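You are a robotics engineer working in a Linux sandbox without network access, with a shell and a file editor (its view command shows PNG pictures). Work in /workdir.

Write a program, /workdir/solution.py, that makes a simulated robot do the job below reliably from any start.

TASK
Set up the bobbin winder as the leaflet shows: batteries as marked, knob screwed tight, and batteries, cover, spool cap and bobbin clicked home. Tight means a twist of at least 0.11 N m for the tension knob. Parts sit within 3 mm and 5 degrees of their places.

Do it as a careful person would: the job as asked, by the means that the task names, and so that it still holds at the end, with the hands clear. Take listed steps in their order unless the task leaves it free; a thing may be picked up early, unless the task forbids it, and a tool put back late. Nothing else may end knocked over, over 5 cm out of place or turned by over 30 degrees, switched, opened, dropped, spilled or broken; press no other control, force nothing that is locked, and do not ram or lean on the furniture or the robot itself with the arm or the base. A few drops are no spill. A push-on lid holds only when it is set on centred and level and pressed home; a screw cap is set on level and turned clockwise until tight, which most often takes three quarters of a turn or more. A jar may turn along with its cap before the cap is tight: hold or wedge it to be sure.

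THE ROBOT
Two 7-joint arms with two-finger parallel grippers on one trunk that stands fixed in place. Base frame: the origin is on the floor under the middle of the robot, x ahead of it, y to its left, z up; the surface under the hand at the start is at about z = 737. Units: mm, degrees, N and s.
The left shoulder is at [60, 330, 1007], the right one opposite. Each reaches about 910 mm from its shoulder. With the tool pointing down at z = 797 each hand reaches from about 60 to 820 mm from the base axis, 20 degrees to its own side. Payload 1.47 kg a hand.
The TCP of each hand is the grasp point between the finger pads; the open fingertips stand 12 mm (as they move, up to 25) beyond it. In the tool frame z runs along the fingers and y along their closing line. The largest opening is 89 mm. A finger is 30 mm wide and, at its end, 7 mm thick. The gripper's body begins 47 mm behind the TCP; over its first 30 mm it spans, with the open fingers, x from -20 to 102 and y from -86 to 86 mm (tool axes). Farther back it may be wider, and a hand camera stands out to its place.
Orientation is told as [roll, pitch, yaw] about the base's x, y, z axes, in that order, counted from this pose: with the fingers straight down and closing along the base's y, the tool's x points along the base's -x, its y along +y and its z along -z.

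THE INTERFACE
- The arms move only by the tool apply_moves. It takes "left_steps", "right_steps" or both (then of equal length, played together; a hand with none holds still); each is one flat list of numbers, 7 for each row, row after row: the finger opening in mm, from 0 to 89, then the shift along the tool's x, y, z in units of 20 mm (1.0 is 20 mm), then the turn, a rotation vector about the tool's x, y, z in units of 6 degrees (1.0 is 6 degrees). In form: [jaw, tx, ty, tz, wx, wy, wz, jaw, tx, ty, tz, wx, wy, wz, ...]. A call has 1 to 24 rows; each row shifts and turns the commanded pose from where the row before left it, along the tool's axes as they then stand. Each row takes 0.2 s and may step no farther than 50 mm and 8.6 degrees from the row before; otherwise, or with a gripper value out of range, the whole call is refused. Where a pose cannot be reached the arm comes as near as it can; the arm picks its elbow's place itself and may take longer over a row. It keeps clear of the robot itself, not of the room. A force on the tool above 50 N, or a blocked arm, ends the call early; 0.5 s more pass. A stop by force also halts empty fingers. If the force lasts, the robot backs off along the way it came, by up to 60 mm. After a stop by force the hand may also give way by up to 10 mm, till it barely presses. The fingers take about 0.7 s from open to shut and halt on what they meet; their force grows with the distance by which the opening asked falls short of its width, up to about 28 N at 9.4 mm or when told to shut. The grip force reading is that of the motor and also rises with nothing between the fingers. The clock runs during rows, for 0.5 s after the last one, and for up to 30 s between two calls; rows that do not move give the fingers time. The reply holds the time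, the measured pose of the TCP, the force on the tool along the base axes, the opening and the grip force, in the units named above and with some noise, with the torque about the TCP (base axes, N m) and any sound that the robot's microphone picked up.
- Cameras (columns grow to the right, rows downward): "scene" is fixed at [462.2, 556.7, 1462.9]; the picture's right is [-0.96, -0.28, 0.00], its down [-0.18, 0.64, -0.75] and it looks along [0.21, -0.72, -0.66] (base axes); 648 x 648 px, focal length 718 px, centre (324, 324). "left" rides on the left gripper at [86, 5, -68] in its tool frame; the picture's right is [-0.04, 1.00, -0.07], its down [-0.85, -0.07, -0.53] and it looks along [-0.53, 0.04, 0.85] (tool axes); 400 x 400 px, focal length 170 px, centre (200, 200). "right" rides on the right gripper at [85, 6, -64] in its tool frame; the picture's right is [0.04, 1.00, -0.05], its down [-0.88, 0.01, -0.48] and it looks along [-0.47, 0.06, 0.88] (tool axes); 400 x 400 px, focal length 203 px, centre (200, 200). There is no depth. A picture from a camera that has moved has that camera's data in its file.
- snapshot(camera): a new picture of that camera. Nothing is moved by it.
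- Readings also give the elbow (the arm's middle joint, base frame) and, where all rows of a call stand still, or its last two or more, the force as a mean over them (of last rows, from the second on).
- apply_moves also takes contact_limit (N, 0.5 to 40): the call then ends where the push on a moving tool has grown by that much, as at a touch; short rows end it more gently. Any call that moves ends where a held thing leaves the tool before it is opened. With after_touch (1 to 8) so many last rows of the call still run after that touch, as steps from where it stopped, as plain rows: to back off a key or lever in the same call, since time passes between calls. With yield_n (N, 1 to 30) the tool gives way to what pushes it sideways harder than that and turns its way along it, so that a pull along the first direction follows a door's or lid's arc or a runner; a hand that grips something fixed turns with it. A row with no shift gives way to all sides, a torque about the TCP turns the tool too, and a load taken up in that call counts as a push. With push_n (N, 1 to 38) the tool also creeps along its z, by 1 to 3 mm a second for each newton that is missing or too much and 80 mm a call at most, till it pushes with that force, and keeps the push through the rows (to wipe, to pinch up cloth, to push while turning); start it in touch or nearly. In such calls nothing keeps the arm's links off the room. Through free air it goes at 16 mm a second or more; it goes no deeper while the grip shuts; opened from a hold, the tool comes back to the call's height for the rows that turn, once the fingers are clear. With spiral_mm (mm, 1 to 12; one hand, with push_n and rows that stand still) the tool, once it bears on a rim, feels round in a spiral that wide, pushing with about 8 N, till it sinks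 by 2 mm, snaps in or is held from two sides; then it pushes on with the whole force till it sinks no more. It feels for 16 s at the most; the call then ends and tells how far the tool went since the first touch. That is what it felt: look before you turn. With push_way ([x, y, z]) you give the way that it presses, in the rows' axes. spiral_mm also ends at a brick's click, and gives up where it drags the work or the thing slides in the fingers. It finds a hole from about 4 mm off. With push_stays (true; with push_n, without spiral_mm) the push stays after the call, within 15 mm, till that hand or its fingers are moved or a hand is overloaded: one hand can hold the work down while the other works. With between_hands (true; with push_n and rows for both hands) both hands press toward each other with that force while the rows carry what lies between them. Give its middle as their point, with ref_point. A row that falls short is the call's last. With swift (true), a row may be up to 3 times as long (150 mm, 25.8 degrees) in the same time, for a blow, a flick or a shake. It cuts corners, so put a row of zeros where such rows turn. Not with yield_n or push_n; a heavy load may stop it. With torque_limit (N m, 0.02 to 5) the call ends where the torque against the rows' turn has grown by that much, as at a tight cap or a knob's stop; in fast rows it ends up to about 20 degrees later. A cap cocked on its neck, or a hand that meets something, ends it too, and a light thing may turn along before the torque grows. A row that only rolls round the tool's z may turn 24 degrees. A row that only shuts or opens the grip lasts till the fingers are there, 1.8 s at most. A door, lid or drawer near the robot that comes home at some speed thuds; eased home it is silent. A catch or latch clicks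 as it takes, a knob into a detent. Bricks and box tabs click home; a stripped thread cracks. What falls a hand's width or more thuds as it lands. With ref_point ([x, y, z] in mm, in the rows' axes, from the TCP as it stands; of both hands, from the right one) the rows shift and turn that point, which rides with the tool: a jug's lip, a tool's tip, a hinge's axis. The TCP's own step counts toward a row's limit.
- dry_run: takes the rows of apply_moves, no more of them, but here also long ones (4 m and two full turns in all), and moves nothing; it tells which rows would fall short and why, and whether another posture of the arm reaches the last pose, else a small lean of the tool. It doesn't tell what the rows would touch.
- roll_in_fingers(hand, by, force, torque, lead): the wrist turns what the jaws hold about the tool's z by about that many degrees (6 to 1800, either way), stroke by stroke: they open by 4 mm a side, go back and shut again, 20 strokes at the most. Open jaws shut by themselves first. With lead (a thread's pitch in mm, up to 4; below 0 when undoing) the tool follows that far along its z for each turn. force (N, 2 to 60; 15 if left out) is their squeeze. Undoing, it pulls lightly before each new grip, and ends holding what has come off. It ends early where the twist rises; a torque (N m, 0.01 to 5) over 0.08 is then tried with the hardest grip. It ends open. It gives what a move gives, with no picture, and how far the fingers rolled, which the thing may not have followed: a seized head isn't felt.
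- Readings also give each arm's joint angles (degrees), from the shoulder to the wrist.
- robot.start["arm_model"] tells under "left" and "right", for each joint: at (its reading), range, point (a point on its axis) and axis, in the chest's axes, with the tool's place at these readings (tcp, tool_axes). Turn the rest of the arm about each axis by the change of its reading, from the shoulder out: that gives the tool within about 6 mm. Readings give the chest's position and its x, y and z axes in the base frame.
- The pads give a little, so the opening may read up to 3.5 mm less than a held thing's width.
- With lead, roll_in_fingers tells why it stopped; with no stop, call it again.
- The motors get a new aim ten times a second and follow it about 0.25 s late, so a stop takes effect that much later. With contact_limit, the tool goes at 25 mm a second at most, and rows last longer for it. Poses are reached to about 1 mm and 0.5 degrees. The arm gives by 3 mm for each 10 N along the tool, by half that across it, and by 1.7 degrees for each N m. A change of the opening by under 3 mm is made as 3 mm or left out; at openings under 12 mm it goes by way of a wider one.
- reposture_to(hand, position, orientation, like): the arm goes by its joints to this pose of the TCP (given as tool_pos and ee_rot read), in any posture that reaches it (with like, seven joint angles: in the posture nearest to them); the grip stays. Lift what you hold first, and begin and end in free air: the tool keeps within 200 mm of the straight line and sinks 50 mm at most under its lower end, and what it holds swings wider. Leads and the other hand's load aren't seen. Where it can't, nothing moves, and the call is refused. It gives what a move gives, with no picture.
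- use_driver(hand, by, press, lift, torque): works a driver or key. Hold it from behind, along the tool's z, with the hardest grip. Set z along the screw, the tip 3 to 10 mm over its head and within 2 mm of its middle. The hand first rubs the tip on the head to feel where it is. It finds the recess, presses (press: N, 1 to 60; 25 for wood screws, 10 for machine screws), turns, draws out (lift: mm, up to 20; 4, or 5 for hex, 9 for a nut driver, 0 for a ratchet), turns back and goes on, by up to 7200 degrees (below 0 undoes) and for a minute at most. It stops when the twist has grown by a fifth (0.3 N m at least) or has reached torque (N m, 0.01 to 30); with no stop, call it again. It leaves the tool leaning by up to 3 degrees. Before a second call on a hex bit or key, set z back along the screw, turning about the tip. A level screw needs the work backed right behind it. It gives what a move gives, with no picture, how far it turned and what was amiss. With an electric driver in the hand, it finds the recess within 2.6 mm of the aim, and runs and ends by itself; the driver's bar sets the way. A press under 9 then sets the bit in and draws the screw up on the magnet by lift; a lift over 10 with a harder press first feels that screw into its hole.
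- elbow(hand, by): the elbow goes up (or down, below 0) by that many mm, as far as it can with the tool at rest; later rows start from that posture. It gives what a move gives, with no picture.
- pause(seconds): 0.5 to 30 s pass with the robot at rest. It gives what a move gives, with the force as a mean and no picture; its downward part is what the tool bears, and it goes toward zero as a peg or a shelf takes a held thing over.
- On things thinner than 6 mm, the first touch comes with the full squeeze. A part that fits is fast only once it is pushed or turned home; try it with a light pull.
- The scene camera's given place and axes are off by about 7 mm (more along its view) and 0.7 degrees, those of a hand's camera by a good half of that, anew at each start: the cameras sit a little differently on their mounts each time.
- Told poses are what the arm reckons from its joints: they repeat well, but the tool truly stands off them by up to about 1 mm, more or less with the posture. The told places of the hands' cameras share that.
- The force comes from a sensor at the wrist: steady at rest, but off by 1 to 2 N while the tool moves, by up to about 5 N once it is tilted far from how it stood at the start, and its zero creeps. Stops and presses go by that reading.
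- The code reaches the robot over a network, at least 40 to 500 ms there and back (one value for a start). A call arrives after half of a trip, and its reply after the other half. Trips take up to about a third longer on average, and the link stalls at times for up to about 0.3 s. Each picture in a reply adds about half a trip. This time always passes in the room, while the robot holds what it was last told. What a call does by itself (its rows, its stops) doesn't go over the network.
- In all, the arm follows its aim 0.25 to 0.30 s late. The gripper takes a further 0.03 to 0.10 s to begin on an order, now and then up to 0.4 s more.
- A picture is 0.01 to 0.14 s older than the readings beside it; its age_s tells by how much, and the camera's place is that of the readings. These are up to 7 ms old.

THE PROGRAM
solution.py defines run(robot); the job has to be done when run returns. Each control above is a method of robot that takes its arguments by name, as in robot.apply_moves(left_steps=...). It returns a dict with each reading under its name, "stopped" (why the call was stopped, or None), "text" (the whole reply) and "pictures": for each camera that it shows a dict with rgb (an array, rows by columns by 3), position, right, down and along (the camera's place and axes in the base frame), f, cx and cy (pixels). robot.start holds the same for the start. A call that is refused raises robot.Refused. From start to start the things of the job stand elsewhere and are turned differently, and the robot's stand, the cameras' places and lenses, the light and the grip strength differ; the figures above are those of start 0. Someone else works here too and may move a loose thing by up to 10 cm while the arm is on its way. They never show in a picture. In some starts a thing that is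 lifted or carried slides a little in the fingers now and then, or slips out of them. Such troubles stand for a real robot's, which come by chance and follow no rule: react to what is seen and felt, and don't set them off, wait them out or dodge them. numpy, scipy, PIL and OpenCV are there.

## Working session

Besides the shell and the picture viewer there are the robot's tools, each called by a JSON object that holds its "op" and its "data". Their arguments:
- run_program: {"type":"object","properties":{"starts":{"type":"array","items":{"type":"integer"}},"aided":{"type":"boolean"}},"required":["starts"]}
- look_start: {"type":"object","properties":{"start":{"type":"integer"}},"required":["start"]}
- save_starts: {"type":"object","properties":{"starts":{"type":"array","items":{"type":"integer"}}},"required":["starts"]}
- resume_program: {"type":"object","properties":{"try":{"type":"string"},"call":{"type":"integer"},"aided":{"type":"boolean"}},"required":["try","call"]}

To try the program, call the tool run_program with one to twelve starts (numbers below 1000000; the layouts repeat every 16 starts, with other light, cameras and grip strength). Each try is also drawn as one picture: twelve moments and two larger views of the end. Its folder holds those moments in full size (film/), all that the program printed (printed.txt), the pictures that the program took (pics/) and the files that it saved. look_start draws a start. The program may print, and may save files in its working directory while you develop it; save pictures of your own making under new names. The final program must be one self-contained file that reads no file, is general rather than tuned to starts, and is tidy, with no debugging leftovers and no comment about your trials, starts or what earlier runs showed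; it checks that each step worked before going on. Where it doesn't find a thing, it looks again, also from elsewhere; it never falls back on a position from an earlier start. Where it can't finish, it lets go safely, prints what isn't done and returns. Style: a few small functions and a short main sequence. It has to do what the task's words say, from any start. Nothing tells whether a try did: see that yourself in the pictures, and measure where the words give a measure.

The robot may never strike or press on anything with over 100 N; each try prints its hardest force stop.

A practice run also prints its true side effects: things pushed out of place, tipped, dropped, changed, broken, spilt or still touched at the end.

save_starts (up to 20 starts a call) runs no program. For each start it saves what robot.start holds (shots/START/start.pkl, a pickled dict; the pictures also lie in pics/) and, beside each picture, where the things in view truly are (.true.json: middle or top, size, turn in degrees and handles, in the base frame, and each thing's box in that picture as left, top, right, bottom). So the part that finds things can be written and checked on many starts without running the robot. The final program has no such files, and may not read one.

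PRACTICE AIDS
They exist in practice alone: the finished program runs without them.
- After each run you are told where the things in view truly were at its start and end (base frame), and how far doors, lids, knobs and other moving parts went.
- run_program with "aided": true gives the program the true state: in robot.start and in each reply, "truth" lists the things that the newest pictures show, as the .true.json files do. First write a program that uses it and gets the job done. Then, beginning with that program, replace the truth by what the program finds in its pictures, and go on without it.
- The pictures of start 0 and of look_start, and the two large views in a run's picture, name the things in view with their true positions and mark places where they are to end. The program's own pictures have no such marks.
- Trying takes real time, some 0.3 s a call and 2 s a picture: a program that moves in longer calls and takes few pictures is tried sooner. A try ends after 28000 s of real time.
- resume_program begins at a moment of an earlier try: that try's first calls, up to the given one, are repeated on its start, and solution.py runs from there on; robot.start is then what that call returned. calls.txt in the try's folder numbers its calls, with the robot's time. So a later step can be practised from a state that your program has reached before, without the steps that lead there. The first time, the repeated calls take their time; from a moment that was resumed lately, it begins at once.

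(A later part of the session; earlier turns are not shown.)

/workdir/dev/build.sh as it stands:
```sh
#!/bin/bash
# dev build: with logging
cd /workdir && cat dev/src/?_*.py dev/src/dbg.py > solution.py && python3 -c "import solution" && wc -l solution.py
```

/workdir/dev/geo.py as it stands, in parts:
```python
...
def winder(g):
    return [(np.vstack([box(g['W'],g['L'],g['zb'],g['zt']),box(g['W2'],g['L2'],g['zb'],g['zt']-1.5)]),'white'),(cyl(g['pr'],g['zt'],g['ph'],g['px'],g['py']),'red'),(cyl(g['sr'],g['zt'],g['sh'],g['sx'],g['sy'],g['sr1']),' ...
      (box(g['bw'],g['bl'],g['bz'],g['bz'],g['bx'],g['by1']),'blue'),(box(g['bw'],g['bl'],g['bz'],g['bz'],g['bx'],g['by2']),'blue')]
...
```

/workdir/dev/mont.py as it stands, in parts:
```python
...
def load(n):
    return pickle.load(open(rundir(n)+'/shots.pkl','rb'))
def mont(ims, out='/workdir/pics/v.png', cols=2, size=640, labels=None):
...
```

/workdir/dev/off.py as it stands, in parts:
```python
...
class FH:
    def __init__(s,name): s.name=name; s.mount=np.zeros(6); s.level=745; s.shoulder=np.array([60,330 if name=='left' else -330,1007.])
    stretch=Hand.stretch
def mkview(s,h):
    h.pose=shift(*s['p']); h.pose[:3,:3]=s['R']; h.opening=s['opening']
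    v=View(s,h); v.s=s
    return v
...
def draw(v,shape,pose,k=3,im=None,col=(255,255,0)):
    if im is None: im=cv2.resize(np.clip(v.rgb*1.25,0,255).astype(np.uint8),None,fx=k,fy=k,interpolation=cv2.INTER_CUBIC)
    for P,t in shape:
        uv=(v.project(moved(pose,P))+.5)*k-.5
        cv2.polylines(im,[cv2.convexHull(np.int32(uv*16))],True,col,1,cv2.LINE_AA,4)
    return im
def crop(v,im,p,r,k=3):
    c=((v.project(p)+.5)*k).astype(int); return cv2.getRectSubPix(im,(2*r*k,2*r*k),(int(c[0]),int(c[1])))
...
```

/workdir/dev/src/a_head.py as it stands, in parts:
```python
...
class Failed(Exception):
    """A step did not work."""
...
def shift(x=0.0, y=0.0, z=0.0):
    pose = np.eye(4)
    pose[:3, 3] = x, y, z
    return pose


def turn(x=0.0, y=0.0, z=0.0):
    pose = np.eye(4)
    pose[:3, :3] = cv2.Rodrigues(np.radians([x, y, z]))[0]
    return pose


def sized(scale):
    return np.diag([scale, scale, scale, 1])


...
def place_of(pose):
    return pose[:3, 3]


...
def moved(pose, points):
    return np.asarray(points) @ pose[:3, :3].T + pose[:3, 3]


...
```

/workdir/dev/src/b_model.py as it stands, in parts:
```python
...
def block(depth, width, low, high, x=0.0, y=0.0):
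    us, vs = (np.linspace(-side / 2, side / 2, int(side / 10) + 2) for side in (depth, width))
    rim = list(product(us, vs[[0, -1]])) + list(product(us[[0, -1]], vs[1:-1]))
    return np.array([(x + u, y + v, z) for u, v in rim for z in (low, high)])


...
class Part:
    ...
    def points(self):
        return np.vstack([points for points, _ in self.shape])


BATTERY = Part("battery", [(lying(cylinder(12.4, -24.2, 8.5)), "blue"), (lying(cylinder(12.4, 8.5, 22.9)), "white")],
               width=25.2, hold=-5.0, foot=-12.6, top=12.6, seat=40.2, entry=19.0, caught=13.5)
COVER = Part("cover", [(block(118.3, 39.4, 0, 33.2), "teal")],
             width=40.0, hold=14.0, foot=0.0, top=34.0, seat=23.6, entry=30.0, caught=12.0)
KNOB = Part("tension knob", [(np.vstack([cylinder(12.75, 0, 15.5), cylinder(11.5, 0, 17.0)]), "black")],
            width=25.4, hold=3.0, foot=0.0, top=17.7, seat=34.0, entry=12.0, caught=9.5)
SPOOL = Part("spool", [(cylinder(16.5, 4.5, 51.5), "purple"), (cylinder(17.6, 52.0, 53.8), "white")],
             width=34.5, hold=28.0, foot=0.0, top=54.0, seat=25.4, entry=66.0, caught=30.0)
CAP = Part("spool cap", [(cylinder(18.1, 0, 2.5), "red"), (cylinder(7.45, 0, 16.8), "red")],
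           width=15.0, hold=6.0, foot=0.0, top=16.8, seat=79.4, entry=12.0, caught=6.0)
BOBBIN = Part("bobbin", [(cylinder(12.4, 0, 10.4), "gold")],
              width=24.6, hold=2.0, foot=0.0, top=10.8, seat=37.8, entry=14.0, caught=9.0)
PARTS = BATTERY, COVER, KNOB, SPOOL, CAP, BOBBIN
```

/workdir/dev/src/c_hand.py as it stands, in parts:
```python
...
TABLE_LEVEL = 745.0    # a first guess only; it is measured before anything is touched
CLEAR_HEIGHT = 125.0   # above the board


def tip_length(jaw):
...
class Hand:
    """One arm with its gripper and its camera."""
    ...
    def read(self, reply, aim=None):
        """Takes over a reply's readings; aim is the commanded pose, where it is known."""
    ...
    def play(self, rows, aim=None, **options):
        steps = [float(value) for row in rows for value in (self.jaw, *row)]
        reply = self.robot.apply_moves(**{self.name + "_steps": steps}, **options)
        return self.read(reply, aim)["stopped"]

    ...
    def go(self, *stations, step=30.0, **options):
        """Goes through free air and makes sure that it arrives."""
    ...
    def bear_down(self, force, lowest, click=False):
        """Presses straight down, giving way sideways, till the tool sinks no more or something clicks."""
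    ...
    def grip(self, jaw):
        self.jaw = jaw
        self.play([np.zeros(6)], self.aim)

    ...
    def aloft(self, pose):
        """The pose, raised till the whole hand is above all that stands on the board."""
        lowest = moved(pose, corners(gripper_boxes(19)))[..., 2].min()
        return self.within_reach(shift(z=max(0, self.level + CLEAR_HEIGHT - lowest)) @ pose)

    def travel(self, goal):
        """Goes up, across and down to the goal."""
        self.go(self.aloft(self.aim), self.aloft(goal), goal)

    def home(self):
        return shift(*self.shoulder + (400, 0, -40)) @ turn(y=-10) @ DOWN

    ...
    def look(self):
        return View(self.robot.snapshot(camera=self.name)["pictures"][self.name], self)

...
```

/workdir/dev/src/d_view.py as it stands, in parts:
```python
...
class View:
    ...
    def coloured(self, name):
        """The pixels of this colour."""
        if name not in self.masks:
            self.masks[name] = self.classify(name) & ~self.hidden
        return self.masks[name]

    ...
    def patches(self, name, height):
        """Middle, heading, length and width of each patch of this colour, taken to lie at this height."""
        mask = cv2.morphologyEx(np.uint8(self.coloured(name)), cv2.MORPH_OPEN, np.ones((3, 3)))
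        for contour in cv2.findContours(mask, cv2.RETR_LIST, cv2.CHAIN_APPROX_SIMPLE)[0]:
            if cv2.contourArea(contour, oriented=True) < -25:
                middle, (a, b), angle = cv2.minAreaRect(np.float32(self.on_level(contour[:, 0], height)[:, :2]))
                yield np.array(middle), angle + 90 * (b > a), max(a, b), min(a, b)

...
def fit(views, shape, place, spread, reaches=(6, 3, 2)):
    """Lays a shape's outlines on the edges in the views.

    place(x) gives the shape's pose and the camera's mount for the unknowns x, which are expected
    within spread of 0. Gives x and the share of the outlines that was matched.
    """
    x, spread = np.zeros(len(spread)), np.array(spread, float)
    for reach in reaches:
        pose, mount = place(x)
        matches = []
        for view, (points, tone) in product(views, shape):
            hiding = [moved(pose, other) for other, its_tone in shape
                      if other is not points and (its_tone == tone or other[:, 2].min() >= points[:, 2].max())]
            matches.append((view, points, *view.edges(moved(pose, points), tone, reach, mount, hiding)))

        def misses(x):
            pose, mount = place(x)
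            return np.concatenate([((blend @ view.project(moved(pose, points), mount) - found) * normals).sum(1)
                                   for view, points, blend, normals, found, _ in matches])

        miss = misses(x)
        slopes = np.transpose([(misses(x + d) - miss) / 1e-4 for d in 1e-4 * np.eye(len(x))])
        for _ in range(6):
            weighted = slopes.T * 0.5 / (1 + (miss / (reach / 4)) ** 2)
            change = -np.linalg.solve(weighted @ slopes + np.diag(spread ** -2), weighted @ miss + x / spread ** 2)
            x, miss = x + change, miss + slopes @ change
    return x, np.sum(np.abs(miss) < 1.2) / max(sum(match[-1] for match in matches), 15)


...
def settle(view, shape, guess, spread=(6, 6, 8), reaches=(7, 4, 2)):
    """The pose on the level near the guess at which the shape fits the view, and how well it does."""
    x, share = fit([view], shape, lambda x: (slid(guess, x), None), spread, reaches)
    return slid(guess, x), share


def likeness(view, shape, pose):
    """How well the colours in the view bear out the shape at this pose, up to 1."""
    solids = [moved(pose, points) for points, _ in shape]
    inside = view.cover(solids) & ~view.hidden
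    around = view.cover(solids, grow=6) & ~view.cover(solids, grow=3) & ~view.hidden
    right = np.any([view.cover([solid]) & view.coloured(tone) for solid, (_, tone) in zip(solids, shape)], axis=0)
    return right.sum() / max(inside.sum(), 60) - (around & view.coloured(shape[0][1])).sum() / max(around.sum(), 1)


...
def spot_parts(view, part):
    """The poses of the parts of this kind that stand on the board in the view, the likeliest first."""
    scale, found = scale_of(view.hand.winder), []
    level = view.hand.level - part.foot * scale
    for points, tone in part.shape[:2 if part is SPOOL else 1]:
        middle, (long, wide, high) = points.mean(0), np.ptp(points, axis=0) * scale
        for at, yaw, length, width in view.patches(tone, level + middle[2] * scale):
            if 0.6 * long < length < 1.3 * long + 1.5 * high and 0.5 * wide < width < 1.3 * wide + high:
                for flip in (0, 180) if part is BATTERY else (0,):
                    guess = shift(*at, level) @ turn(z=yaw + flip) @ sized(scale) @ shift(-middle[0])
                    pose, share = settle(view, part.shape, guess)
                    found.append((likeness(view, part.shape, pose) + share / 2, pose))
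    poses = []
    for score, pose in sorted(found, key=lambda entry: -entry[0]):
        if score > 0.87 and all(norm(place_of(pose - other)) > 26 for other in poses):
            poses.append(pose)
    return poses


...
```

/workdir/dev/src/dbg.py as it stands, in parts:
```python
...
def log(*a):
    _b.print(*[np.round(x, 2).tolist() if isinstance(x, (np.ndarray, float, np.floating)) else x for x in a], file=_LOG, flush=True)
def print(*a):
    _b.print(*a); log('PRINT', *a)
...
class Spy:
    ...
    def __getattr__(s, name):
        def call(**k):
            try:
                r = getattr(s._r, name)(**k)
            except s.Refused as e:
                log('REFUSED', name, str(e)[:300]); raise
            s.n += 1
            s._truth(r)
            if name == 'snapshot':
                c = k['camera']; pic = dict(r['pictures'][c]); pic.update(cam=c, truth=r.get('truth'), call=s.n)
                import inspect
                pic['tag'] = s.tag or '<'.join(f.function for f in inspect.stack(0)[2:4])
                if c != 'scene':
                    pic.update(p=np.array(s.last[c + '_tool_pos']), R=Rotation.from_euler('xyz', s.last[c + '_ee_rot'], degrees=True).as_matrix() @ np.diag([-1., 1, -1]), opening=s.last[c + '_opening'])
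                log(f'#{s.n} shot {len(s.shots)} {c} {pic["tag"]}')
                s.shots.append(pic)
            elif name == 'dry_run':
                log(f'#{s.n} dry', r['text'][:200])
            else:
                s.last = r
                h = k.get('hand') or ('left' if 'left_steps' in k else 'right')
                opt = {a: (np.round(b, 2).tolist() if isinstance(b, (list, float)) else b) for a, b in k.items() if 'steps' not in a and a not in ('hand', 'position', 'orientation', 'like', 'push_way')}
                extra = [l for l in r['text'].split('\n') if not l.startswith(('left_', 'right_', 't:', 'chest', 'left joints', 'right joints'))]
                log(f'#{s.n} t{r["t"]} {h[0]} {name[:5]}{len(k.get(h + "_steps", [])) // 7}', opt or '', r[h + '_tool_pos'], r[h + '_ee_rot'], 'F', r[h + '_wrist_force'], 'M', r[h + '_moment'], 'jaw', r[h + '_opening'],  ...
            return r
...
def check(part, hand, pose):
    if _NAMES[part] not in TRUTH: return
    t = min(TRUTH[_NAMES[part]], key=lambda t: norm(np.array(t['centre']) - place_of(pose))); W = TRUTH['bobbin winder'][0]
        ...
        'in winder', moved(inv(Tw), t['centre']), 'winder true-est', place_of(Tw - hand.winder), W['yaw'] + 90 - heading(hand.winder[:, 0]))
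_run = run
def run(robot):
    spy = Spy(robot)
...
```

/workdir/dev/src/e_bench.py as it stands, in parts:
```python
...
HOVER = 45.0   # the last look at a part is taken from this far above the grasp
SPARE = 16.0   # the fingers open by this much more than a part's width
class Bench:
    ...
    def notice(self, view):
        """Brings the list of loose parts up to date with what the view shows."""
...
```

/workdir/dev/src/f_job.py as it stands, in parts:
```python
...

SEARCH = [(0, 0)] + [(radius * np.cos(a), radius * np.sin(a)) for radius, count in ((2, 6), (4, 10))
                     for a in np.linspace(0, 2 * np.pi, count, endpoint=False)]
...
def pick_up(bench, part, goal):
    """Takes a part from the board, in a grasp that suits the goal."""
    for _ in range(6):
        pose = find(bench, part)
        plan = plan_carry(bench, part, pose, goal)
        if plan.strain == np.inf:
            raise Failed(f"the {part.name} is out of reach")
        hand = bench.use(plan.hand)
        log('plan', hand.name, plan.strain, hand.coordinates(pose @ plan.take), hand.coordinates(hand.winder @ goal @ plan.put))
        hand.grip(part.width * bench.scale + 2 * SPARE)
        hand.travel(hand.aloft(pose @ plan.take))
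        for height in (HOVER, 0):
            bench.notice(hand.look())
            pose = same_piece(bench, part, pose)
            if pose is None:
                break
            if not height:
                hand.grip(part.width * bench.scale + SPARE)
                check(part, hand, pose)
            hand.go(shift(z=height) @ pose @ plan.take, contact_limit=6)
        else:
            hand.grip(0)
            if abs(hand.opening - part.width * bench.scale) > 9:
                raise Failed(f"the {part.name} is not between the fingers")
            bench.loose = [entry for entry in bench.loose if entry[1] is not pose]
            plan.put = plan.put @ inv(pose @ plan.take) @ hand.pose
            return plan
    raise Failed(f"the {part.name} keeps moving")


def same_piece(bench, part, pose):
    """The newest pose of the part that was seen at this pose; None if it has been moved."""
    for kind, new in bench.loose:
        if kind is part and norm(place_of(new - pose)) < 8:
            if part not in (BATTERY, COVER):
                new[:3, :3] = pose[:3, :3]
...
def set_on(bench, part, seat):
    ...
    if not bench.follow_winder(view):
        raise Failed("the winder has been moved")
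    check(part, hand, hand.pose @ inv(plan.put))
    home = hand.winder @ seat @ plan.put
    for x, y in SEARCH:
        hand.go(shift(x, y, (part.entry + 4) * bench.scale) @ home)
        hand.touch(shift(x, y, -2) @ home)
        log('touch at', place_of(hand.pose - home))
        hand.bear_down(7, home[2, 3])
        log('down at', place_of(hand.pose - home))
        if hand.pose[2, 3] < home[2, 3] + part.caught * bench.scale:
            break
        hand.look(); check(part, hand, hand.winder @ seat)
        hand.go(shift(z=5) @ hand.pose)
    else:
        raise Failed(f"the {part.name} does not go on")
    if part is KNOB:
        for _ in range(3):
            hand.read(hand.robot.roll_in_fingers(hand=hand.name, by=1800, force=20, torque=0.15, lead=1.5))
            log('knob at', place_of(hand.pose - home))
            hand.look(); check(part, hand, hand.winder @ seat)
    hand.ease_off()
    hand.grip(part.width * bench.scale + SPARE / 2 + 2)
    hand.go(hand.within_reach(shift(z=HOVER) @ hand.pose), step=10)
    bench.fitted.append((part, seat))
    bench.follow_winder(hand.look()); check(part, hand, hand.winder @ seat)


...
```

View /workdir/pics/v.png

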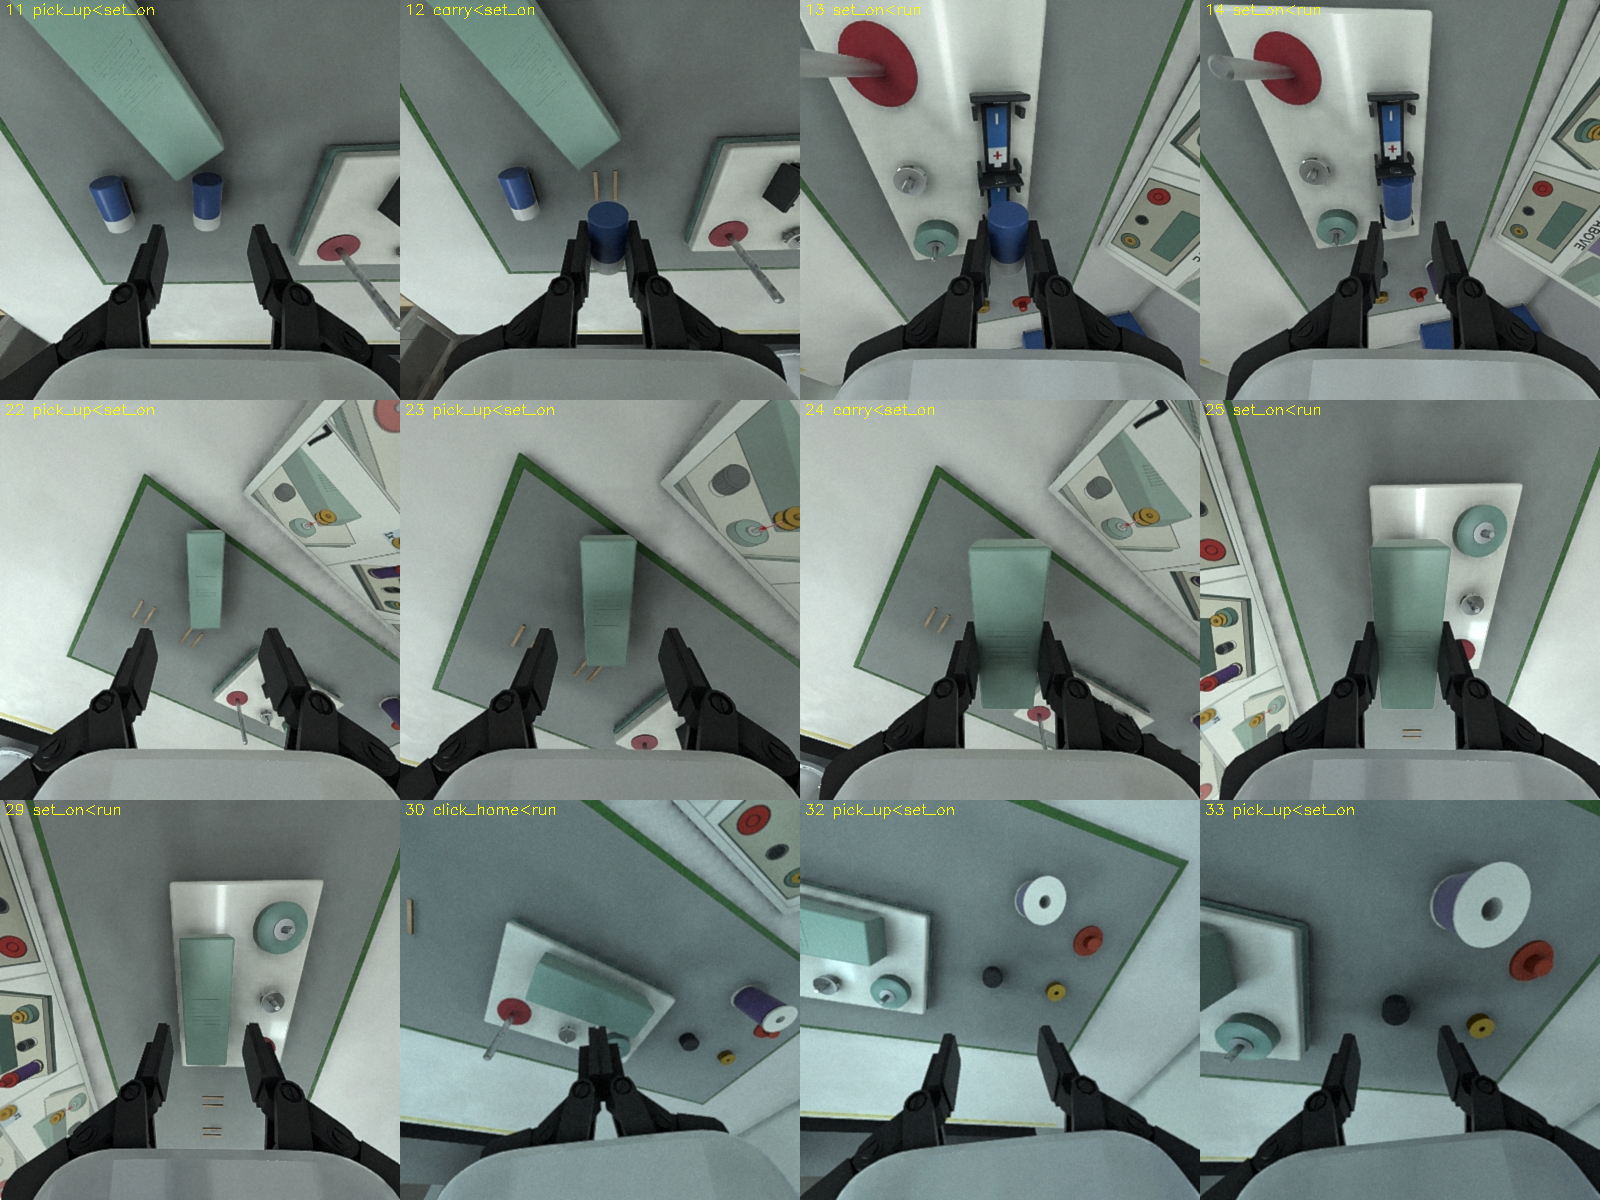

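```bash
cd /workdir/dev && python3 - <<'E'
p='/workdir/dev/src/dbg.py'; s=open(p).read()
s=s.replace("_run = run\n",'''_look = Hand.look
def _look2(hand):
    view = _look(hand)
    hand.robot.shots[-1].update(mount=hand.mount.copy(), winder=hand.winder.copy())
    return view
Hand.look = _look2
_run = run
''').replace("inspect.stack(0)[2:4]","inspect.stack(0)[3:5]")
open(p,'w').write(s)
p='/workdir/dev/off.py'; s=open(p).read()
s=s.replace("s.level=745; ","s.winder=shift(z=745); ").replace("    stretch=Hand.stretch\n","    stretch=Hand.stretch; level=Hand.level; wrist_turn=Hand.wrist_turn; coordinates=Hand.coordinates\n")
s=s.replace("def mkview(s,h):\n","def mkview(s,h=None):\n    if h is None:\n        h=FH(s['cam']); h.mount=s['mount']; h.winder=s['winder']\n")
open(p,'w').write(s)
E
cat > t.py <<'E'
from off import *
S=load(9)
L=FH('left'); L.mount=np.array([-0.64, -1.51, -2.74, -0.07, -0.33, -0.19]); L.winder=shift(636.89, -44.92, 744.18)@turn(z=-.48)@sized(203.3/200)
R=FH('right'); R.mount=np.array([-0.36, 2.91, -5.2, -0.1, 0.05, 0.02]); R.winder=shift(636.63, -43.03, 744.58)@turn(z=-.64)@sized(203.3/200)
ims=[]
for i in (9,22,23):
    v=mkview(S[i],L); p=spot_parts(v,COVER)[0]; print(place_of(p)); ims.append(crop(v,draw(v,COVER.shape,p),place_of(p),85))
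v=mkview(S[33],R); print(list(v.patches('black',753)))
im=np.clip(v.rgb*1.25,0,255).astype(np.uint8); im[v.coloured('black')]=(255,255,0); ims.append(im)
mont(ims,cols=2,size=600)
E
python3 t.py
```

```text
[753.78 189.37 744.18]
[752.24 189.59 744.18]
[751.7  188.16 744.18]
[(array([ 606.18, -381.46]), 179.02041625976562, 92.25923156738281, 8.219802856445312), (array([ 621.58, -338.76]), 48.19184112548828, 54.553428649902344, 29.82669448852539), (array([566.42, -83.52]), 89.72932434082031, 101.33013916015625, 99.92863464355469), (array([ 647.2 , -232.95]), 117.47897338867188, 55.28614807128906, 38.77968215942383), (array([ 693.75, -383.28]), 178.94080352783203, 53.78431701660156, 6.61522102355957), (array([645.98, -84.96]), 164.39868927001953, 81.85372924804688, 31.749500274658203), (array([ 738.46, -271.59]), 30.12542724609375, 14.322212219238281, 13.58433723449707), (array([ 730.67, -237.84]), 17.03616714477539, 19.364179611206055, 12.76284408569336), (array([ 653.4 , -140.65]), 25.75149154663086, 140.72906494140625, 64.4043197631836), (array([ 753.84, -238.28]), 121.96146011352539, 31.82535743713379, 7.079202651977539)]
```

View /workdir/pics/v.png

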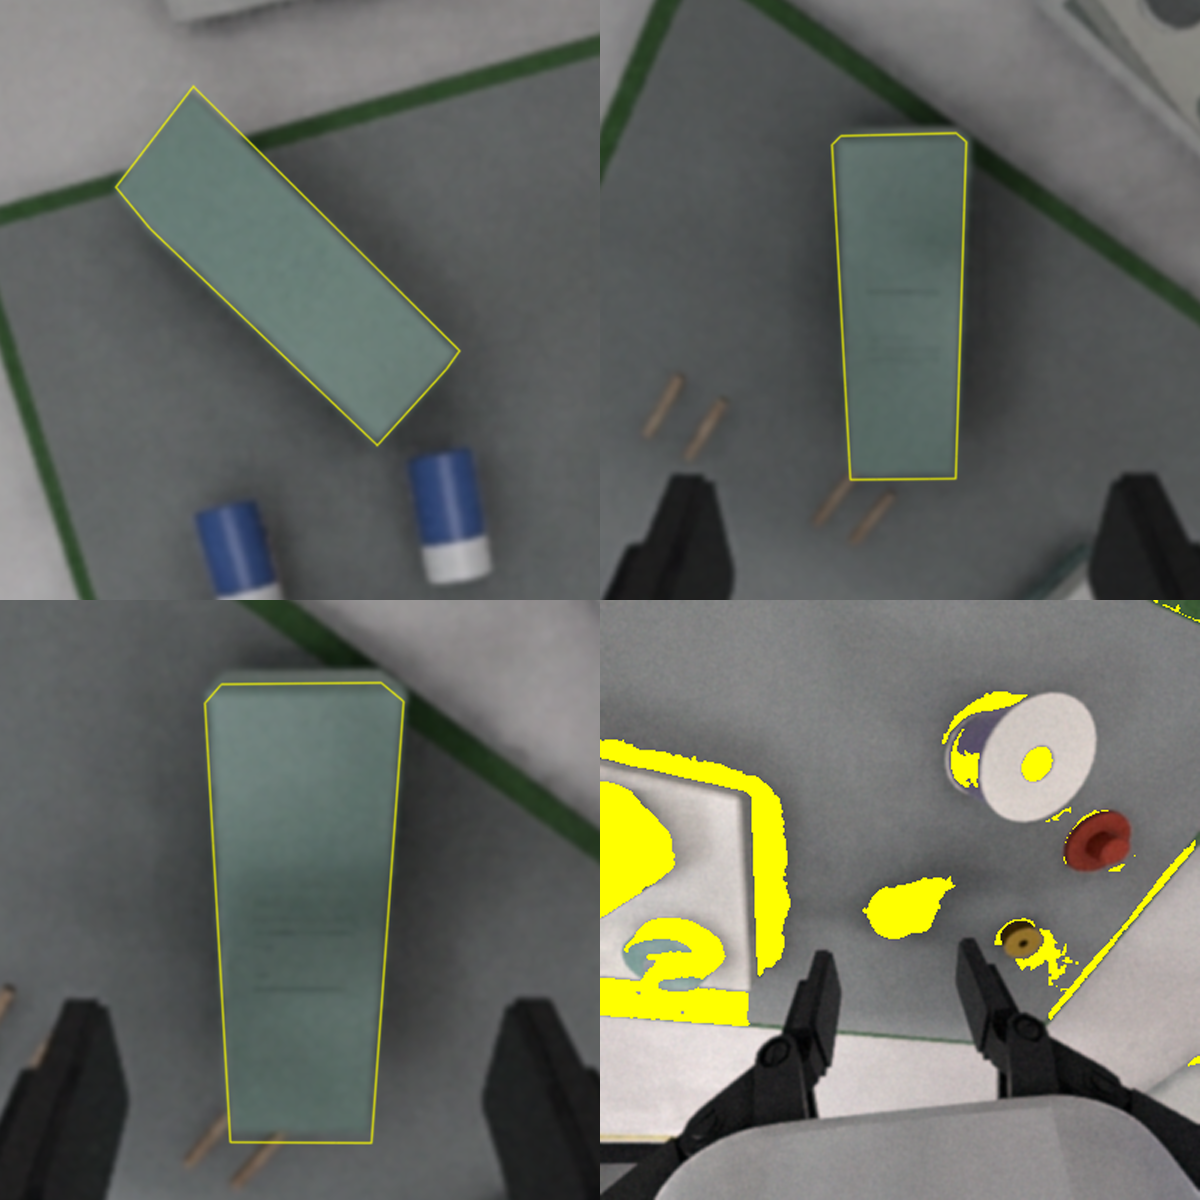

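```bash
cd /workdir/dev && python3 - <<'E'
p='/workdir/dev/src/f_job.py'; s=open(p).read()
a=s.index("        hand.grip(part.width * bench.scale + 2 * SPARE)"); b=s.index('    raise Failed(f"the {part.name} keeps moving")')
s=s[:a]+'''        hand.grip(part.width * bench.scale + SPARE)
        bench.notice(hand.look_down_on(place_of(pose), pose @ plan.take))
        pose = same_piece(bench, part, pose)
        if pose is None:
            continue
        hand.travel(shift(z=HOVER) @ pose @ plan.take)
        now, share = settle(hand.look(), part.shape, pose)
        log('hover', place_of(now - pose), share); check(part, hand, pose)
        if share > 0.5 and norm(place_of(now - pose)) < 6:
            hand.go(pose @ plan.take, contact_limit=6)
            hand.grip(0)
            if abs(hand.opening - part.width * bench.scale) > 9:
                raise Failed(f"the {part.name} is not between the fingers")
            bench.loose = [entry for entry in bench.loose if entry[1] is not pose]
            off = place_of(inv(pose @ plan.take) @ hand.pose)
            plan.put = plan.put @ shift(off[0], 0, off[2])
            return plan
'''+s[b:]
open(p,'w').write(s)
p='/workdir/dev/src/c_hand.py'; s=open(p).read()
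s+='''
    def look_down_on(self, target, pose):
        """Takes a picture from straight above the target, with the tool turned as in the pose."""
        self.travel(self.aloft(shift(*(target - moved(pose, LENS))[:2]) @ pose))
        return self.look()
'''
s=s.replace("CLEAR_HEIGHT = 125.0   # above the board\n","CLEAR_HEIGHT = 125.0   # above the board\nLENS = (86, 5, -66)    # in the tool's frame\n")
open(p,'w').write(s)
E
./build.sh
```

```text
923 solution.py
```

{"op": "run_program", "data": {"starts": [9], "aided": true}}

```text
start 9: the program ran to its end; ended at 707 s after 392 calls; force stops 0; side effects: none; picture: runs/010_start9/film.png
truly, at the start (base frame, mm): large thread spool middle [738.0, -248.0, 772.0], turned -141.0 degrees; battery middle [658.0, 154.0, 757.0], turned 177.0 degrees; battery middle [659.0, 239.0, 757.0], turned 180.0 degrees; battery cover middle [754.0, 191.0, 762.0], turned 33.0 degrees; tension knob middle [642.0, -225.0, 753.0], turned -17.0 degrees; spool cap middle [711.0, -334.0, 753.0], turned 106.0 degrees; large bobbin middle [637.0, -318.0, 750.0], turned 114.0 degrees; bobbin winder middle [637.0, -44.0, 791.0], turned -90.0 degrees; green-edged project board middle [657.0, -44.0, 741.0], turned -90.0 degrees
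truly, at the end (base frame, mm): large thread spool middle [607.0, 27.0, 798.0], turned -158.0 degrees; battery cover middle [670.0, -44.0, 786.0], turned -90.0 degrees; tension knob middle [604.0, -40.0, 789.0], turned 65.0 degrees; spool cap middle [607.0, 27.0, 834.0], turned 138.0 degrees; large bobbin middle [608.0, -108.0, 790.0], turned 136.0 degrees; bobbin winder middle [638.0, -44.0, 791.0], turned -90.0 degrees; orange thread reel middle [445.0, 683.0, 755.0], turned -90.0 degrees; green-edged project board middle [657.0, -44.0, 741.0], turned -90.0 degrees
```

```bash
cd /workdir && grep -E -v '^#.*(apply|shot|repos)|^loose' runs/010_start9/log.txt | sed -n '/== cover/,$p' | cut -c1-500 | sed 's/winder true-est.*//' ; grep heard runs/010_start9/log.txt | cut -c1-260 | tail -n +3
```

```text
===== cover
plan left 5.59 [750.37, 186.84, 784.55, 5.51, -8.34, 33.46] [669.2, -39.35, 814.62, -10.0, 0.08, -90.48]
hover [-2.19, -1.63, 0.0] 0.61
TRUE cover true-est [0.33, 1.41, 0.57] dyaw -1 tilt 0 in winder [113.73, 229.41, 17.65] 
TRUE cover true-est [0.48, 1.56, 0.18] dyaw -180 tilt 0 in winder [113.73, 229.41, 100.0] 
winder [636.77, -44.55, 744.16] -0.44 moved [-0.3, -1.31, 0.0] 1.0
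TRUE cover true-est [0.08, 0.05, 0.35] dyaw 179 tilt 0 in winder [31.37, -0.98, 84.31] 
touch at [0.1, 0.77, 1.43]
down at [0.5, 0.57, 1.23]
winder [636.92, -44.36, 744.16] -0.44 moved [0.15, 0.19, 0.0] 0.99
TRUE cover true-est [-0.02, 1.61, 1.6] dyaw -180 tilt 0 in winder [30.39, 0.0, 42.16] 
press from [1.09, -0.92, 1.41] [-0.0, -0.0, 29.37]
pressed to [-0.21, -1.82, 0.11] snap
winder [637.13, -42.4, 744.51] -0.58 moved [0.32, 0.23, 0.0] 0.95
TRUE cover true-est [0.77, -1.27, 0.25] dyaw -179 tilt 0 in winder [31.37, -0.98, 41.18] 
===== tension knob
plan right 2.1 [641.69, -224.05, 772.45, -0.0, -0.0, 15.91] [603.44, -39.12, 811.81, -0.0, -0.0, 29.42]
hover [0.75, 0.77, 0.0] 0.88
TRUE tension knob true-est [1.6, -0.77, -0.5] dyaw -108 tilt 0 in winder [3.92, -178.43, 8.82] 
TRUE tension knob true-est [1.54, -1.17, -0.4] dyaw -3 tilt 0 in winder [3.92, -178.43, 76.47] 
winder [636.6, -42.59, 744.51] -0.59 moved [-0.53, -0.19, 0.0] 0.89
TRUE tension knob true-est [1.28, -0.16, -0.5] dyaw -2 tilt 0 in winder [-32.35, 2.94, 68.63] 
touch at [-0.2, 0.22, 9.66]
down at [-0.6, -0.28, 7.46]
#189 t351.6 r roll_0 {'by': 1800, 'force': 20, 'torque': 0.15, 'lead': 1.5} [603.1, -39.6, 811.4] [0.6, 0.5, 29.3] F [0.5, -0.5, 0.1] M [0.08, 0.05, 0.0] jaw 38.8 0.1 q [46, 40, -23, 88, 19, 55, 167] fingers rolled: 1080.0 strokes: 7
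knob at [0.4, -0.18, 4.56]
TRUE tension knob true-est [1.09, -0.7, 3.96] dyaw -4 tilt 0 in winder [-33.33, 2.94, 47.06] 
#191 t412.5 r roll_0 {'by': 1800, 'force': 20, 'torque': 0.15, 'lead': 1.5} [604.2, -39.5, 809.4] [0.7, 0.0, 29.3] F [0.4, 0.3, 0.4] M [-0.04, 0.05, 0.0] jaw 38.8 0.1 q [46, 40, -23, 88, 19, 54, 166] fingers rolled: 900.0 strokes: 6
knob at [1.5, -0.08, 2.56]
TRUE tension knob true-est [1.09, -0.7, 1.96] dyaw 175 tilt 0 in winder [-33.33, 3.92, 45.1] 
#193 t458.1 r roll_0 {'by': 1800, 'force': 20, 'torque': 0.15, 'lead': 1.5} [603.5, -40.0, 808.1] [-0.8, -1.1, 157.2] F [0.5, 0.1, 0.3] M [-0.01, 0.06, 0.0] jaw 39.1 0.0 q [27, 38, 0, 89, 1, 52, 49] fingers rolled: 463.0 strokes: 5 stopped: the twist at the wrist rose to the torque asked for
knob at [0.8, -0.58, 1.26]
TRUE tension knob true-est [1.09, -1.7, 0.96] dyaw 66 tilt 0 in winder [-33.33, 2.94, 44.12] 
winder [637.3, -42.3, 744.51] -0.37 moved [0.7, 0.29, 0.0] 0.84
TRUE tension knob true-est [0.41, -1.86, 0.96] dyaw 65 tilt 0 in winder [-33.33, 2.94, 44.12] 
===== spool
plan right 1.97 [736.77, -247.72, 797.36, -0.0, -0.0, 47.06] [606.0, 27.74, 838.4, -0.0, -0.0, 29.63]
hover [0.87, 1.0, 0.0] 0.73
TRUE spool true-est [0.27, -0.71, 0.06] dyaw 127 tilt 0 in winder [97.06, -200.0, 27.45] 
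TRUE spool true-est [0.87, -0.25, -0.13] dyaw -158 tilt 0 in winder [97.06, -200.0, 132.35] 
winder [636.67, -42.05, 744.51] -0.53 moved [-0.63, 0.25, 0.0] 0.97
TRUE spool true-est [0.87, -1.28, 0.46] dyaw -158 tilt 0 in winder [-30.39, 69.61, 133.33] 
touch at [-0.01, -0.53, 0.5]
down at [-0.01, -0.33, 0.4]
winder [636.65, -41.86, 744.51] -0.47 moved [-0.02, 0.19, 0.0] 0.99
TRUE spool true-est [0.52, -1.24, 0.26] dyaw -158 tilt 0 in winder [-31.37, 69.61, 52.94] 
===== spool cap
plan right 2.54 [709.53, -332.65, 775.57, -0.0, 0.0, -2.12] [605.48, 28.24, 859.28, -0.0, -0.0, 29.53]
hover [0.73, 0.77, 0.0] 0.87
TRUE spool cap true-est [0.74, -0.83, -0.04] dyaw -27 tilt 0 in winder [70.59, -284.31, 8.82] 
TRUE spool cap true-est [0.7, -1.19, -0.34] dyaw 138 tilt 0 in winder [70.59, -284.31, 113.73] 
winder [636.61, -41.9, 744.51] -0.53 moved [-0.04, -0.04, 0.0] 0.99
TRUE spool cap true-est [2.06, -0.93, -0.84] dyaw 137 tilt 0 in winder [-30.39, 69.61, 113.73] 
touch at [-0.08, -0.5, 11.04]
down at [-0.18, -0.7, 10.74]
TRUE spool cap true-est [1.49, -1.23, 10.3] dyaw 138 tilt 1 in winder [-30.39, 69.61, 98.04] 
touch at [2.32, 0.5, 13.14]
down at [2.72, 0.8, 13.14]
TRUE spool cap true-est [4.49, 0.77, 12.3] dyaw 138 tilt 0 in winder [-27.45, 71.57, 100.0] 
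touch at [1.32, 2.6, 12.84]
down at [1.62, 2.5, 12.84]
TRUE spool cap true-est [3.49, 1.77, 12.3] dyaw 138 tilt 1 in winder [-28.43, 72.55, 100.0] 
touch at [-0.48, 1.2, 12.14]
down at [-0.18, 0.0, 10.84]
TRUE spool cap true-est [1.49, -0.23, 10.3] dyaw 138 tilt 1 in winder [-30.39, 70.59, 98.04] 
touch at [-1.28, -0.1, 11.44]
down at [-0.58, -0.5, 2.14]
winder [636.95, -41.86, 744.51] -0.53 moved [0.34, 0.04, 0.0] 0.98
TRUE spool cap true-est [1.14, -1.27, 2.3] dyaw 139 tilt 0 in winder [-30.39, 69.61, 90.2] 
press from [-0.13, 0.07, 2.35] [-0.0, 0.0, -30.34]
pressed to [-1.63, 0.87, 1.25] snap
winder [637.78, -44.14, 744.16] -0.44 moved [0.72, -0.54, 0.0] 1.0
TRUE spool cap true-est [0.43, 1.06, 0.65] dyaw 138 tilt 0 in winder [-30.39, 69.61, 88.24] 
===== bobbin
plan right 2.16 [636.77, -316.96, 771.46, -0.0, -0.0, 7.69] [607.21, -105.92, 814.43, -0.0, -0.0, 29.37]
hover [1.21, 0.71, 0.0] 0.89
TRUE bobbin true-est [1.1, -0.43, 0.01] dyaw -59 tilt 0 in winder [-0.98, -268.63, 5.88] 
TRUE bobbin true-est [0.89, -0.88, 0.11] dyaw 137 tilt 0 in winder [-0.98, -269.61, 71.57] 
winder [637.35, -42.29, 744.51] -0.49 moved [-0.32, 0.11, 0.0] 0.9
TRUE bobbin true-est [1.84, -0.73, 0.11] dyaw 138 tilt 0 in winder [-27.45, -61.76, 71.57] 
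touch at [0.12, -0.29, 14.5]
down at [0.32, -0.19, 14.7]
TRUE bobbin true-est [1.96, -1.12, 14.61] dyaw 137 tilt 1 in winder [-28.43, -61.76, 57.84] 
touch at [2.22, -0.19, 15.6]
down at [2.62, -0.19, 15.6]
TRUE bobbin true-est [3.96, -1.12, 15.61] dyaw 137 tilt 1 in winder [-26.47, -61.76, 58.82] 
touch at [1.22, 2.21, 15.5]
down at [1.32, 2.31, 15.5]
TRUE bobbin true-est [2.96, 1.88, 15.61] dyaw 137 tilt 1 in winder [-27.45, -58.82, 58.82] 
touch at [-0.58, 1.31, 15.3]
down at [0.32, 1.71, 15.5]
TRUE bobbin true-est [0.96, 0.88, 15.61] dyaw 137 tilt 1 in winder [-29.41, -59.8, 58.82] 
touch at [-1.48, 0.81, 15.3]
down at [-1.38, 0.81, 15.3]
TRUE bobbin true-est [-0.04, -0.12, 15.61] dyaw 137 tilt 1 in winder [-30.39, -60.78, 58.82] 
touch at [-0.28, -1.19, 6.5]
down at [-0.18, -0.79, 2.6]
winder [637.43, -43.97, 744.51] -0.52 moved [0.09, -1.68, 0.0] 0.79
TRUE bobbin true-est [0.91, -0.46, 2.61] dyaw 138 tilt 0 in winder [-29.41, -62.75, 46.08] 
press from [0.41, -0.16, 3.13] [-0.0, -0.0, 14.48]
pressed to [-0.29, -0.76, 1.83] snap
winder [637.59, -42.49, 744.51] -0.45 moved [0.16, 1.48, 0.0] 0.92
TRUE bobbin true-est [0.67, -1.9, 1.61] dyaw 136 tilt 0 in winder [-29.41, -62.75, 45.1] 
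cpu 4.9
#157 t250.8 r apply3  [670.2, -44.1, 826.9] [0.3, 0.7, -150.9] F [-6.7, -3.8, 26.6] M [-0.24, 0.44, 0.05] jaw 0.0 21.7 q [16, 49, 13, 68, -11, 62, 1] heard: snap
#299 t596.5 l apply3  [605.6, 26.8, 866.8] [0.0, 0.9, 149.8] F [-5.7, 3.4, 24.1] M [0.16, 0.3, 0.02] jaw 0.0 21.3 q [37, 35, -11, 85, 7, 59, -5] heard: snap
#382 t693.8 r apply3  [608.0, -107.4, 820.5] [0.0, 0.3, -165.4] F [-5.6, -2.1, 16.7] M [-0.11, 0.22, -0.01] jaw 11.8 0.1 q [22, 32, 0, 97, 0, 50, 7] heard: snap
```

```bash
cd /workdir/dev
python3 - <<'E'
p='/workdir/dev/src/f_job.py'; s=open(p).read()
s=s.replace('''        now, share = settle(hand.look(), part.shape, pose)
        log('hover', place_of(now - pose), share); check(part, hand, pose)
        if share > 0.5 and norm(place_of(now - pose)) < 6:
            hand.go(pose @ plan.take, contact_limit=6)''','''        now, share = settle(hand.look(), part.shape, pose, (3, 3, 2 if part in (BATTERY, COVER) else 0.01))
        log('hover', place_of(now - pose), share); check(part, hand, now)
        if share > 0.5 and norm(place_of(now - pose)) < 6:
            hand.go(now @ plan.take, contact_limit=6)''').replace("inv(pose @ plan.take) @ hand.pose","inv(now @ plan.take) @ hand.pose")
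s=s.replace('''        for _ in range(3):
            hand.read(hand.robot.roll_in_fingers(hand=hand.name, by=1800, force=20, torque=0.15, lead=1.5))
            log('knob at', place_of(hand.pose - home))
            hand.look(); check(part, hand, hand.winder @ seat)
''','''        for _ in range(6):
            reply = hand.read(hand.robot.roll_in_fingers(hand=hand.name, by=1800, force=20, torque=0.16, lead=1.0))
            log('knob at', place_of(hand.pose - home))
            if reply["stopped"]:
                break
''')
s=s.replace('''        hand.bear_down(7, home[2, 3])
''','''        if hand.pose[2, 3] > home[2, 3] + part.caught * bench.scale and not x and not y:
            hand.play([np.zeros(6)] * 4, push_n=8, spiral_mm=5, push_way=(-hand.pose[2, :3]).tolist())
            log('spiral to', place_of(hand.pose - home))
        hand.bear_down(7, home[2, 3])
''').replace("((2, 6), (4, 10))","((1.4, 6), (2.8, 12))")
open(p,'w').write(s)
p='/workdir/dev/src/b_model.py'; s=open(p).read()
s=s.replace('[(block(118.3, 39.4, 0, 33.2), "teal")]','[(block(118.3, 39.4, 32.8, 33.2), "teal"), (block(118.3, 39.4, 0, 33.2), None)]')
s=s.replace("seat=34.0, entry=12.0, caught=9.5","seat=35.0, entry=12.0, caught=8.3").replace("seat=79.4","seat=80.2").replace("seat=37.8, entry=14.0, caught=9.0","seat=39.4, entry=14.0, caught=8.0")
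open(p,'w').write(s)
p='/workdir/dev/src/d_view.py'; s=open(p).read()
s=s.replace("in product(views, shape):","in product(views, [piece for piece in shape if piece[1]]):")
s=s.replace("view.coloured(tone) for solid, (_, tone) in zip(solids, shape)], axis=0)","view.coloured(tone or shape[0][1])\n                    for solid, (_, tone) in zip(solids, shape)], axis=0)")
s=s.replace('''    for points, tone in part.shape[:2 if part is SPOOL else 1]:
        middle, (long, wide, high) = points.mean(0), np.ptp(points, axis=0) * scale
''','''    for points, tone in part.shape[:2 if part is SPOOL else 1]:
        middle, (long, wide, _), high = points.mean(0), np.ptp(points, axis=0) * scale, part.top - part.foot
''')
open(p,'w').write(s)
E
cat > lg.sh <<'E'
#!/bin/bash
# lg.sh RUN START [pattern]
f=$(ls -d /workdir/runs/$(printf %03d $1)_start$2)/log.txt
grep -E "${3:-^[^#]|spiral|stopped|heard}" $f | grep -v '^loose' | sed 's/winder true-est.*//; s/ q \[[^]]*\]//; s/-0\.0\b/0/g' | cut -c1-${4:-330}
E
chmod +x lg.sh; ./build.sh
```

```text
928 solution.py
```

{"op": "run_program", "data": {"starts": [0,5,1,2], "aided": true}}

```text
start 0: the program crashed; ended at 248 s after 127 calls; force stops 0; side effects: none; picture: runs/011_start0/film.png
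truly, at the start (base frame, mm): large thread spool middle [736.0, -309.0, 773.0], turned -158.0 degrees; battery middle [735.0, 109.0, 758.0], turned 171.0 degrees; battery middle [736.0, 170.0, 758.0], turned -176.0 degrees; battery cover middle [846.0, 117.0, 763.0], turned 104.0 degrees; tension knob middle [655.0, -282.0, 755.0], turned 18.0 degrees; spool cap middle [726.0, -362.0, 754.0], turned 96.0 degrees; large bobbin middle [612.0, -336.0, 751.0], turned -119.0 degrees; bobbin winder middle [688.0, -86.0, 791.0], turned -99.0 degrees; green-edged project board middle [708.0, -90.0, 743.0], turned -99.0 degrees
truly, at the end (base frame, mm): large thread spool middle [736.0, -309.0, 773.0], turned -158.0 degrees; battery middle [724.0, -65.0, 785.0], turned -100.0 degrees; battery middle [715.0, -118.0, 785.0], turned -100.0 degrees; battery cover middle [846.0, 117.0, 763.0], turned 104.0 degrees; tension knob middle [655.0, -282.0, 755.0], turned 18.0 degrees; spool cap middle [726.0, -362.0, 754.0], turned 96.0 degrees; large bobbin middle [612.0, -336.0, 751.0], turned -119.0 degrees; bobbin winder middle [688.0, -86.0, 791.0], turned -99.0 degrees; green-edged project board middle [708.0, -90.0, 743.0], turned -99.0 degrees; bobbin winder leaflet middle [996.0, -130.0, 870.0], turned -99.0 degrees
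Traceback (most recent call last):
  File "solution.py", line 925, in run
    _run(spy)
    ~~~~^^^^^
  File "solution.py", line 858, in run
    set_on(bench, part, seat)
    ~~~~~~^^^^^^^^^^^^^^^^^^^
  File "solution.py", line 795, in set_on
    plan = pick_up(bench, part, seat @ shift(z=part.caught / 2))
  File "solution.py", line 744, in pick_up
    raise Failed(f"the {part.name} is out of reach")
<run_path>.Failed: the cover is out of reach

start 5: the program crashed; ended at 196 s after 126 calls; force stops 0; side effects: none; picture: runs/011_start5/film.png
truly, at the start (base frame, mm): large thread spool middle [760.0, -230.0, 783.0], turned -113.0 degrees; battery middle [755.0, 165.0, 768.0], turned 172.0 degrees; battery middle [767.0, 249.0, 768.0], turned -8.0 degrees; battery cover middle [869.0, 185.0, 773.0], turned -80.0 degrees; tension knob middle [661.0, -207.0, 764.0], turned 58.0 degrees; spool cap middle [766.0, -302.0, 764.0], turned 76.0 degrees; large bobbin middle [638.0, -282.0, 761.0], turned -62.0 degrees; orange thread reel middle [611.0, 717.0, 764.0], turned -98.0 degrees; case middle [821.0, 713.0, 771.0], turned -98.0 degrees
truly, at the end (base frame, mm): large thread spool middle [760.0, -230.0, 783.0], turned -113.0 degrees; battery middle [745.0, -5.0, 797.0], turned -99.0 degrees; battery middle [737.0, -61.0, 797.0], turned -98.0 degrees; battery cover middle [869.0, 185.0, 773.0], turned -80.0 degrees; tension knob middle [661.0, -207.0, 764.0], turned 58.0 degrees; large bobbin middle [638.0, -282.0, 761.0], turned -62.0 degrees; bobbin winder middle [708.0, -28.0, 803.0], turned -98.0 degrees; green-edged project board middle [728.0, -31.0, 752.0], turned -98.0 degrees; bobbin winder leaflet middle [1022.0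, -21.0, 879.0], turned -97.0 degrees
Traceback (most recent call last):
  File "solution.py", line 925, in run
    _run(spy)
    ~~~~^^^^^
  File "solution.py", line 858, in run
    set_on(bench, part, seat)
    ~~~~~~^^^^^^^^^^^^^^^^^^^
  File "solution.py", line 795, in set_on
    plan = pick_up(bench, part, seat @ shift(z=part.caught / 2))
  File "solution.py", line 744, in pick_up
    raise Failed(f"the {part.name} is out of reach")
<run_path>.Failed: the cover is out of reach

start 1: the program ran to its end; ended at 632 s after 297 calls; force stops 0; side effects: none; picture: runs/011_start1/film.png
truly, at the start (base frame, mm): large thread spool middle [734.0, -202.0, 773.0], turned 47.0 degrees; battery middle [629.0, 186.0, 759.0], turned 3.0 degrees; battery middle [625.0, 269.0, 759.0], turned 3.0 degrees; battery cover middle [716.0, 242.0, 763.0], turned 23.0 degrees; tension knob middle [636.0, -267.0, 755.0], turned -127.0 degrees; spool cap middle [716.0, -271.0, 755.0], turned 65.0 degrees; large bobbin middle [611.0, -202.0, 752.0], turned -126.0 degrees; orange thread reel middle [386.0, 704.0, 757.0], turned -87.0 degrees; bobbin winder middle [620.0, -11.0, 791.0], turned -87.0 degrees; green-edged project board middle [638.0, -10.0, 744.0], turned -87.0 degrees; case middle [593.0, 739.0, 766.0], turned -87.0 degrees
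truly, at the end (base frame, mm): large thread spool middle [586.0, 54.0, 798.0], turned 31.0 degrees; battery cover middle [651.0, -9.0, 786.0], turned 93.0 degrees; tension knob middle [588.0, -10.0, 789.0], turned 179.0 degrees; spool cap middle [586.0, 54.0, 833.0], turned 91.0 degrees; large bobbin middle [594.0, -73.0, 790.0], turned -95.0 degrees; bobbin winder middle [620.0, -11.0, 791.0], turned -87.0 degrees; green-edged project board middle [639.0, -10.0, 744.0], turned -87.0 degrees; pattern binder middle [878.0, -498.0, 908.0], turned -79.0 degrees

start 2: the program crashed; ended at 288 s after 156 calls; force stops 0; side effects: none; picture: runs/011_start2/film.png
truly, at the start (base frame, mm): large thread spool middle [701.0, -297.0, 767.0], turned -165.0 degrees; battery middle [664.0, 100.0, 752.0], turned 176.0 degrees; battery middle [670.0, 184.0, 752.0], turned 176.0 degrees; battery cover middle [762.0, 142.0, 757.0], turned -109.0 degrees; tension knob middle [613.0, -259.0, 748.0], turned 86.0 degrees; spool cap middle [691.0, -355.0, 748.0], turned 162.0 degrees; large bobbin middle [603.0, -377.0, 745.0], turned -108.0 degrees; orange thread reel middle [482.0, 643.0, 749.0], turned -94.0 degrees; case middle [691.0, 654.0, 756.0], turned -94.0 degrees
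truly, at the end (base frame, mm): large thread spool middle [701.0, -297.0, 767.0], turned -165.0 degrees; battery middle [663.0, -125.0, 781.0], turned -94.0 degrees; battery middle [667.0, -69.0, 781.0], turned -94.0 degrees; battery cover middle [762.0, 142.0, 757.0], turned -109.0 degrees; tension knob middle [613.0, -259.0, 748.0], turned 86.0 degrees; spool cap middle [691.0, -355.0, 748.0], turned 162.0 degrees; large bobbin middle [603.0, -377.0, 745.0], turned -108.0 degrees; green-edged project board middle [651.0, -95.0, 736.0], turned -94.0 degrees; bobbin winder middle [632.0, -95.0, 787.0], turned -94.0 degrees; bobbin winder leaflet middle [948.0, -86.0, 863.0], turned -91.0 degrees; tomato pincushion middle [966.0, 390.0, 752.0], turned 65.0 degrees
Traceback (most recent call last):
  File "solution.py", line 925, in run
    _run(spy)
    ~~~~^^^^^
  File "solution.py", line 858, in run
    set_on(bench, part, seat)
    ~~~~~~^^^^^^^^^^^^^^^^^^^
  File "solution.py", line 795, in set_on
    plan = pick_up(bench, part, seat @ shift(z=part.caught / 2))
  File "solution.py", line 764, in pick_up
    raise Failed(f"the {part.name} keeps moving")
<run_path>.Failed: the cover keeps moving
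```

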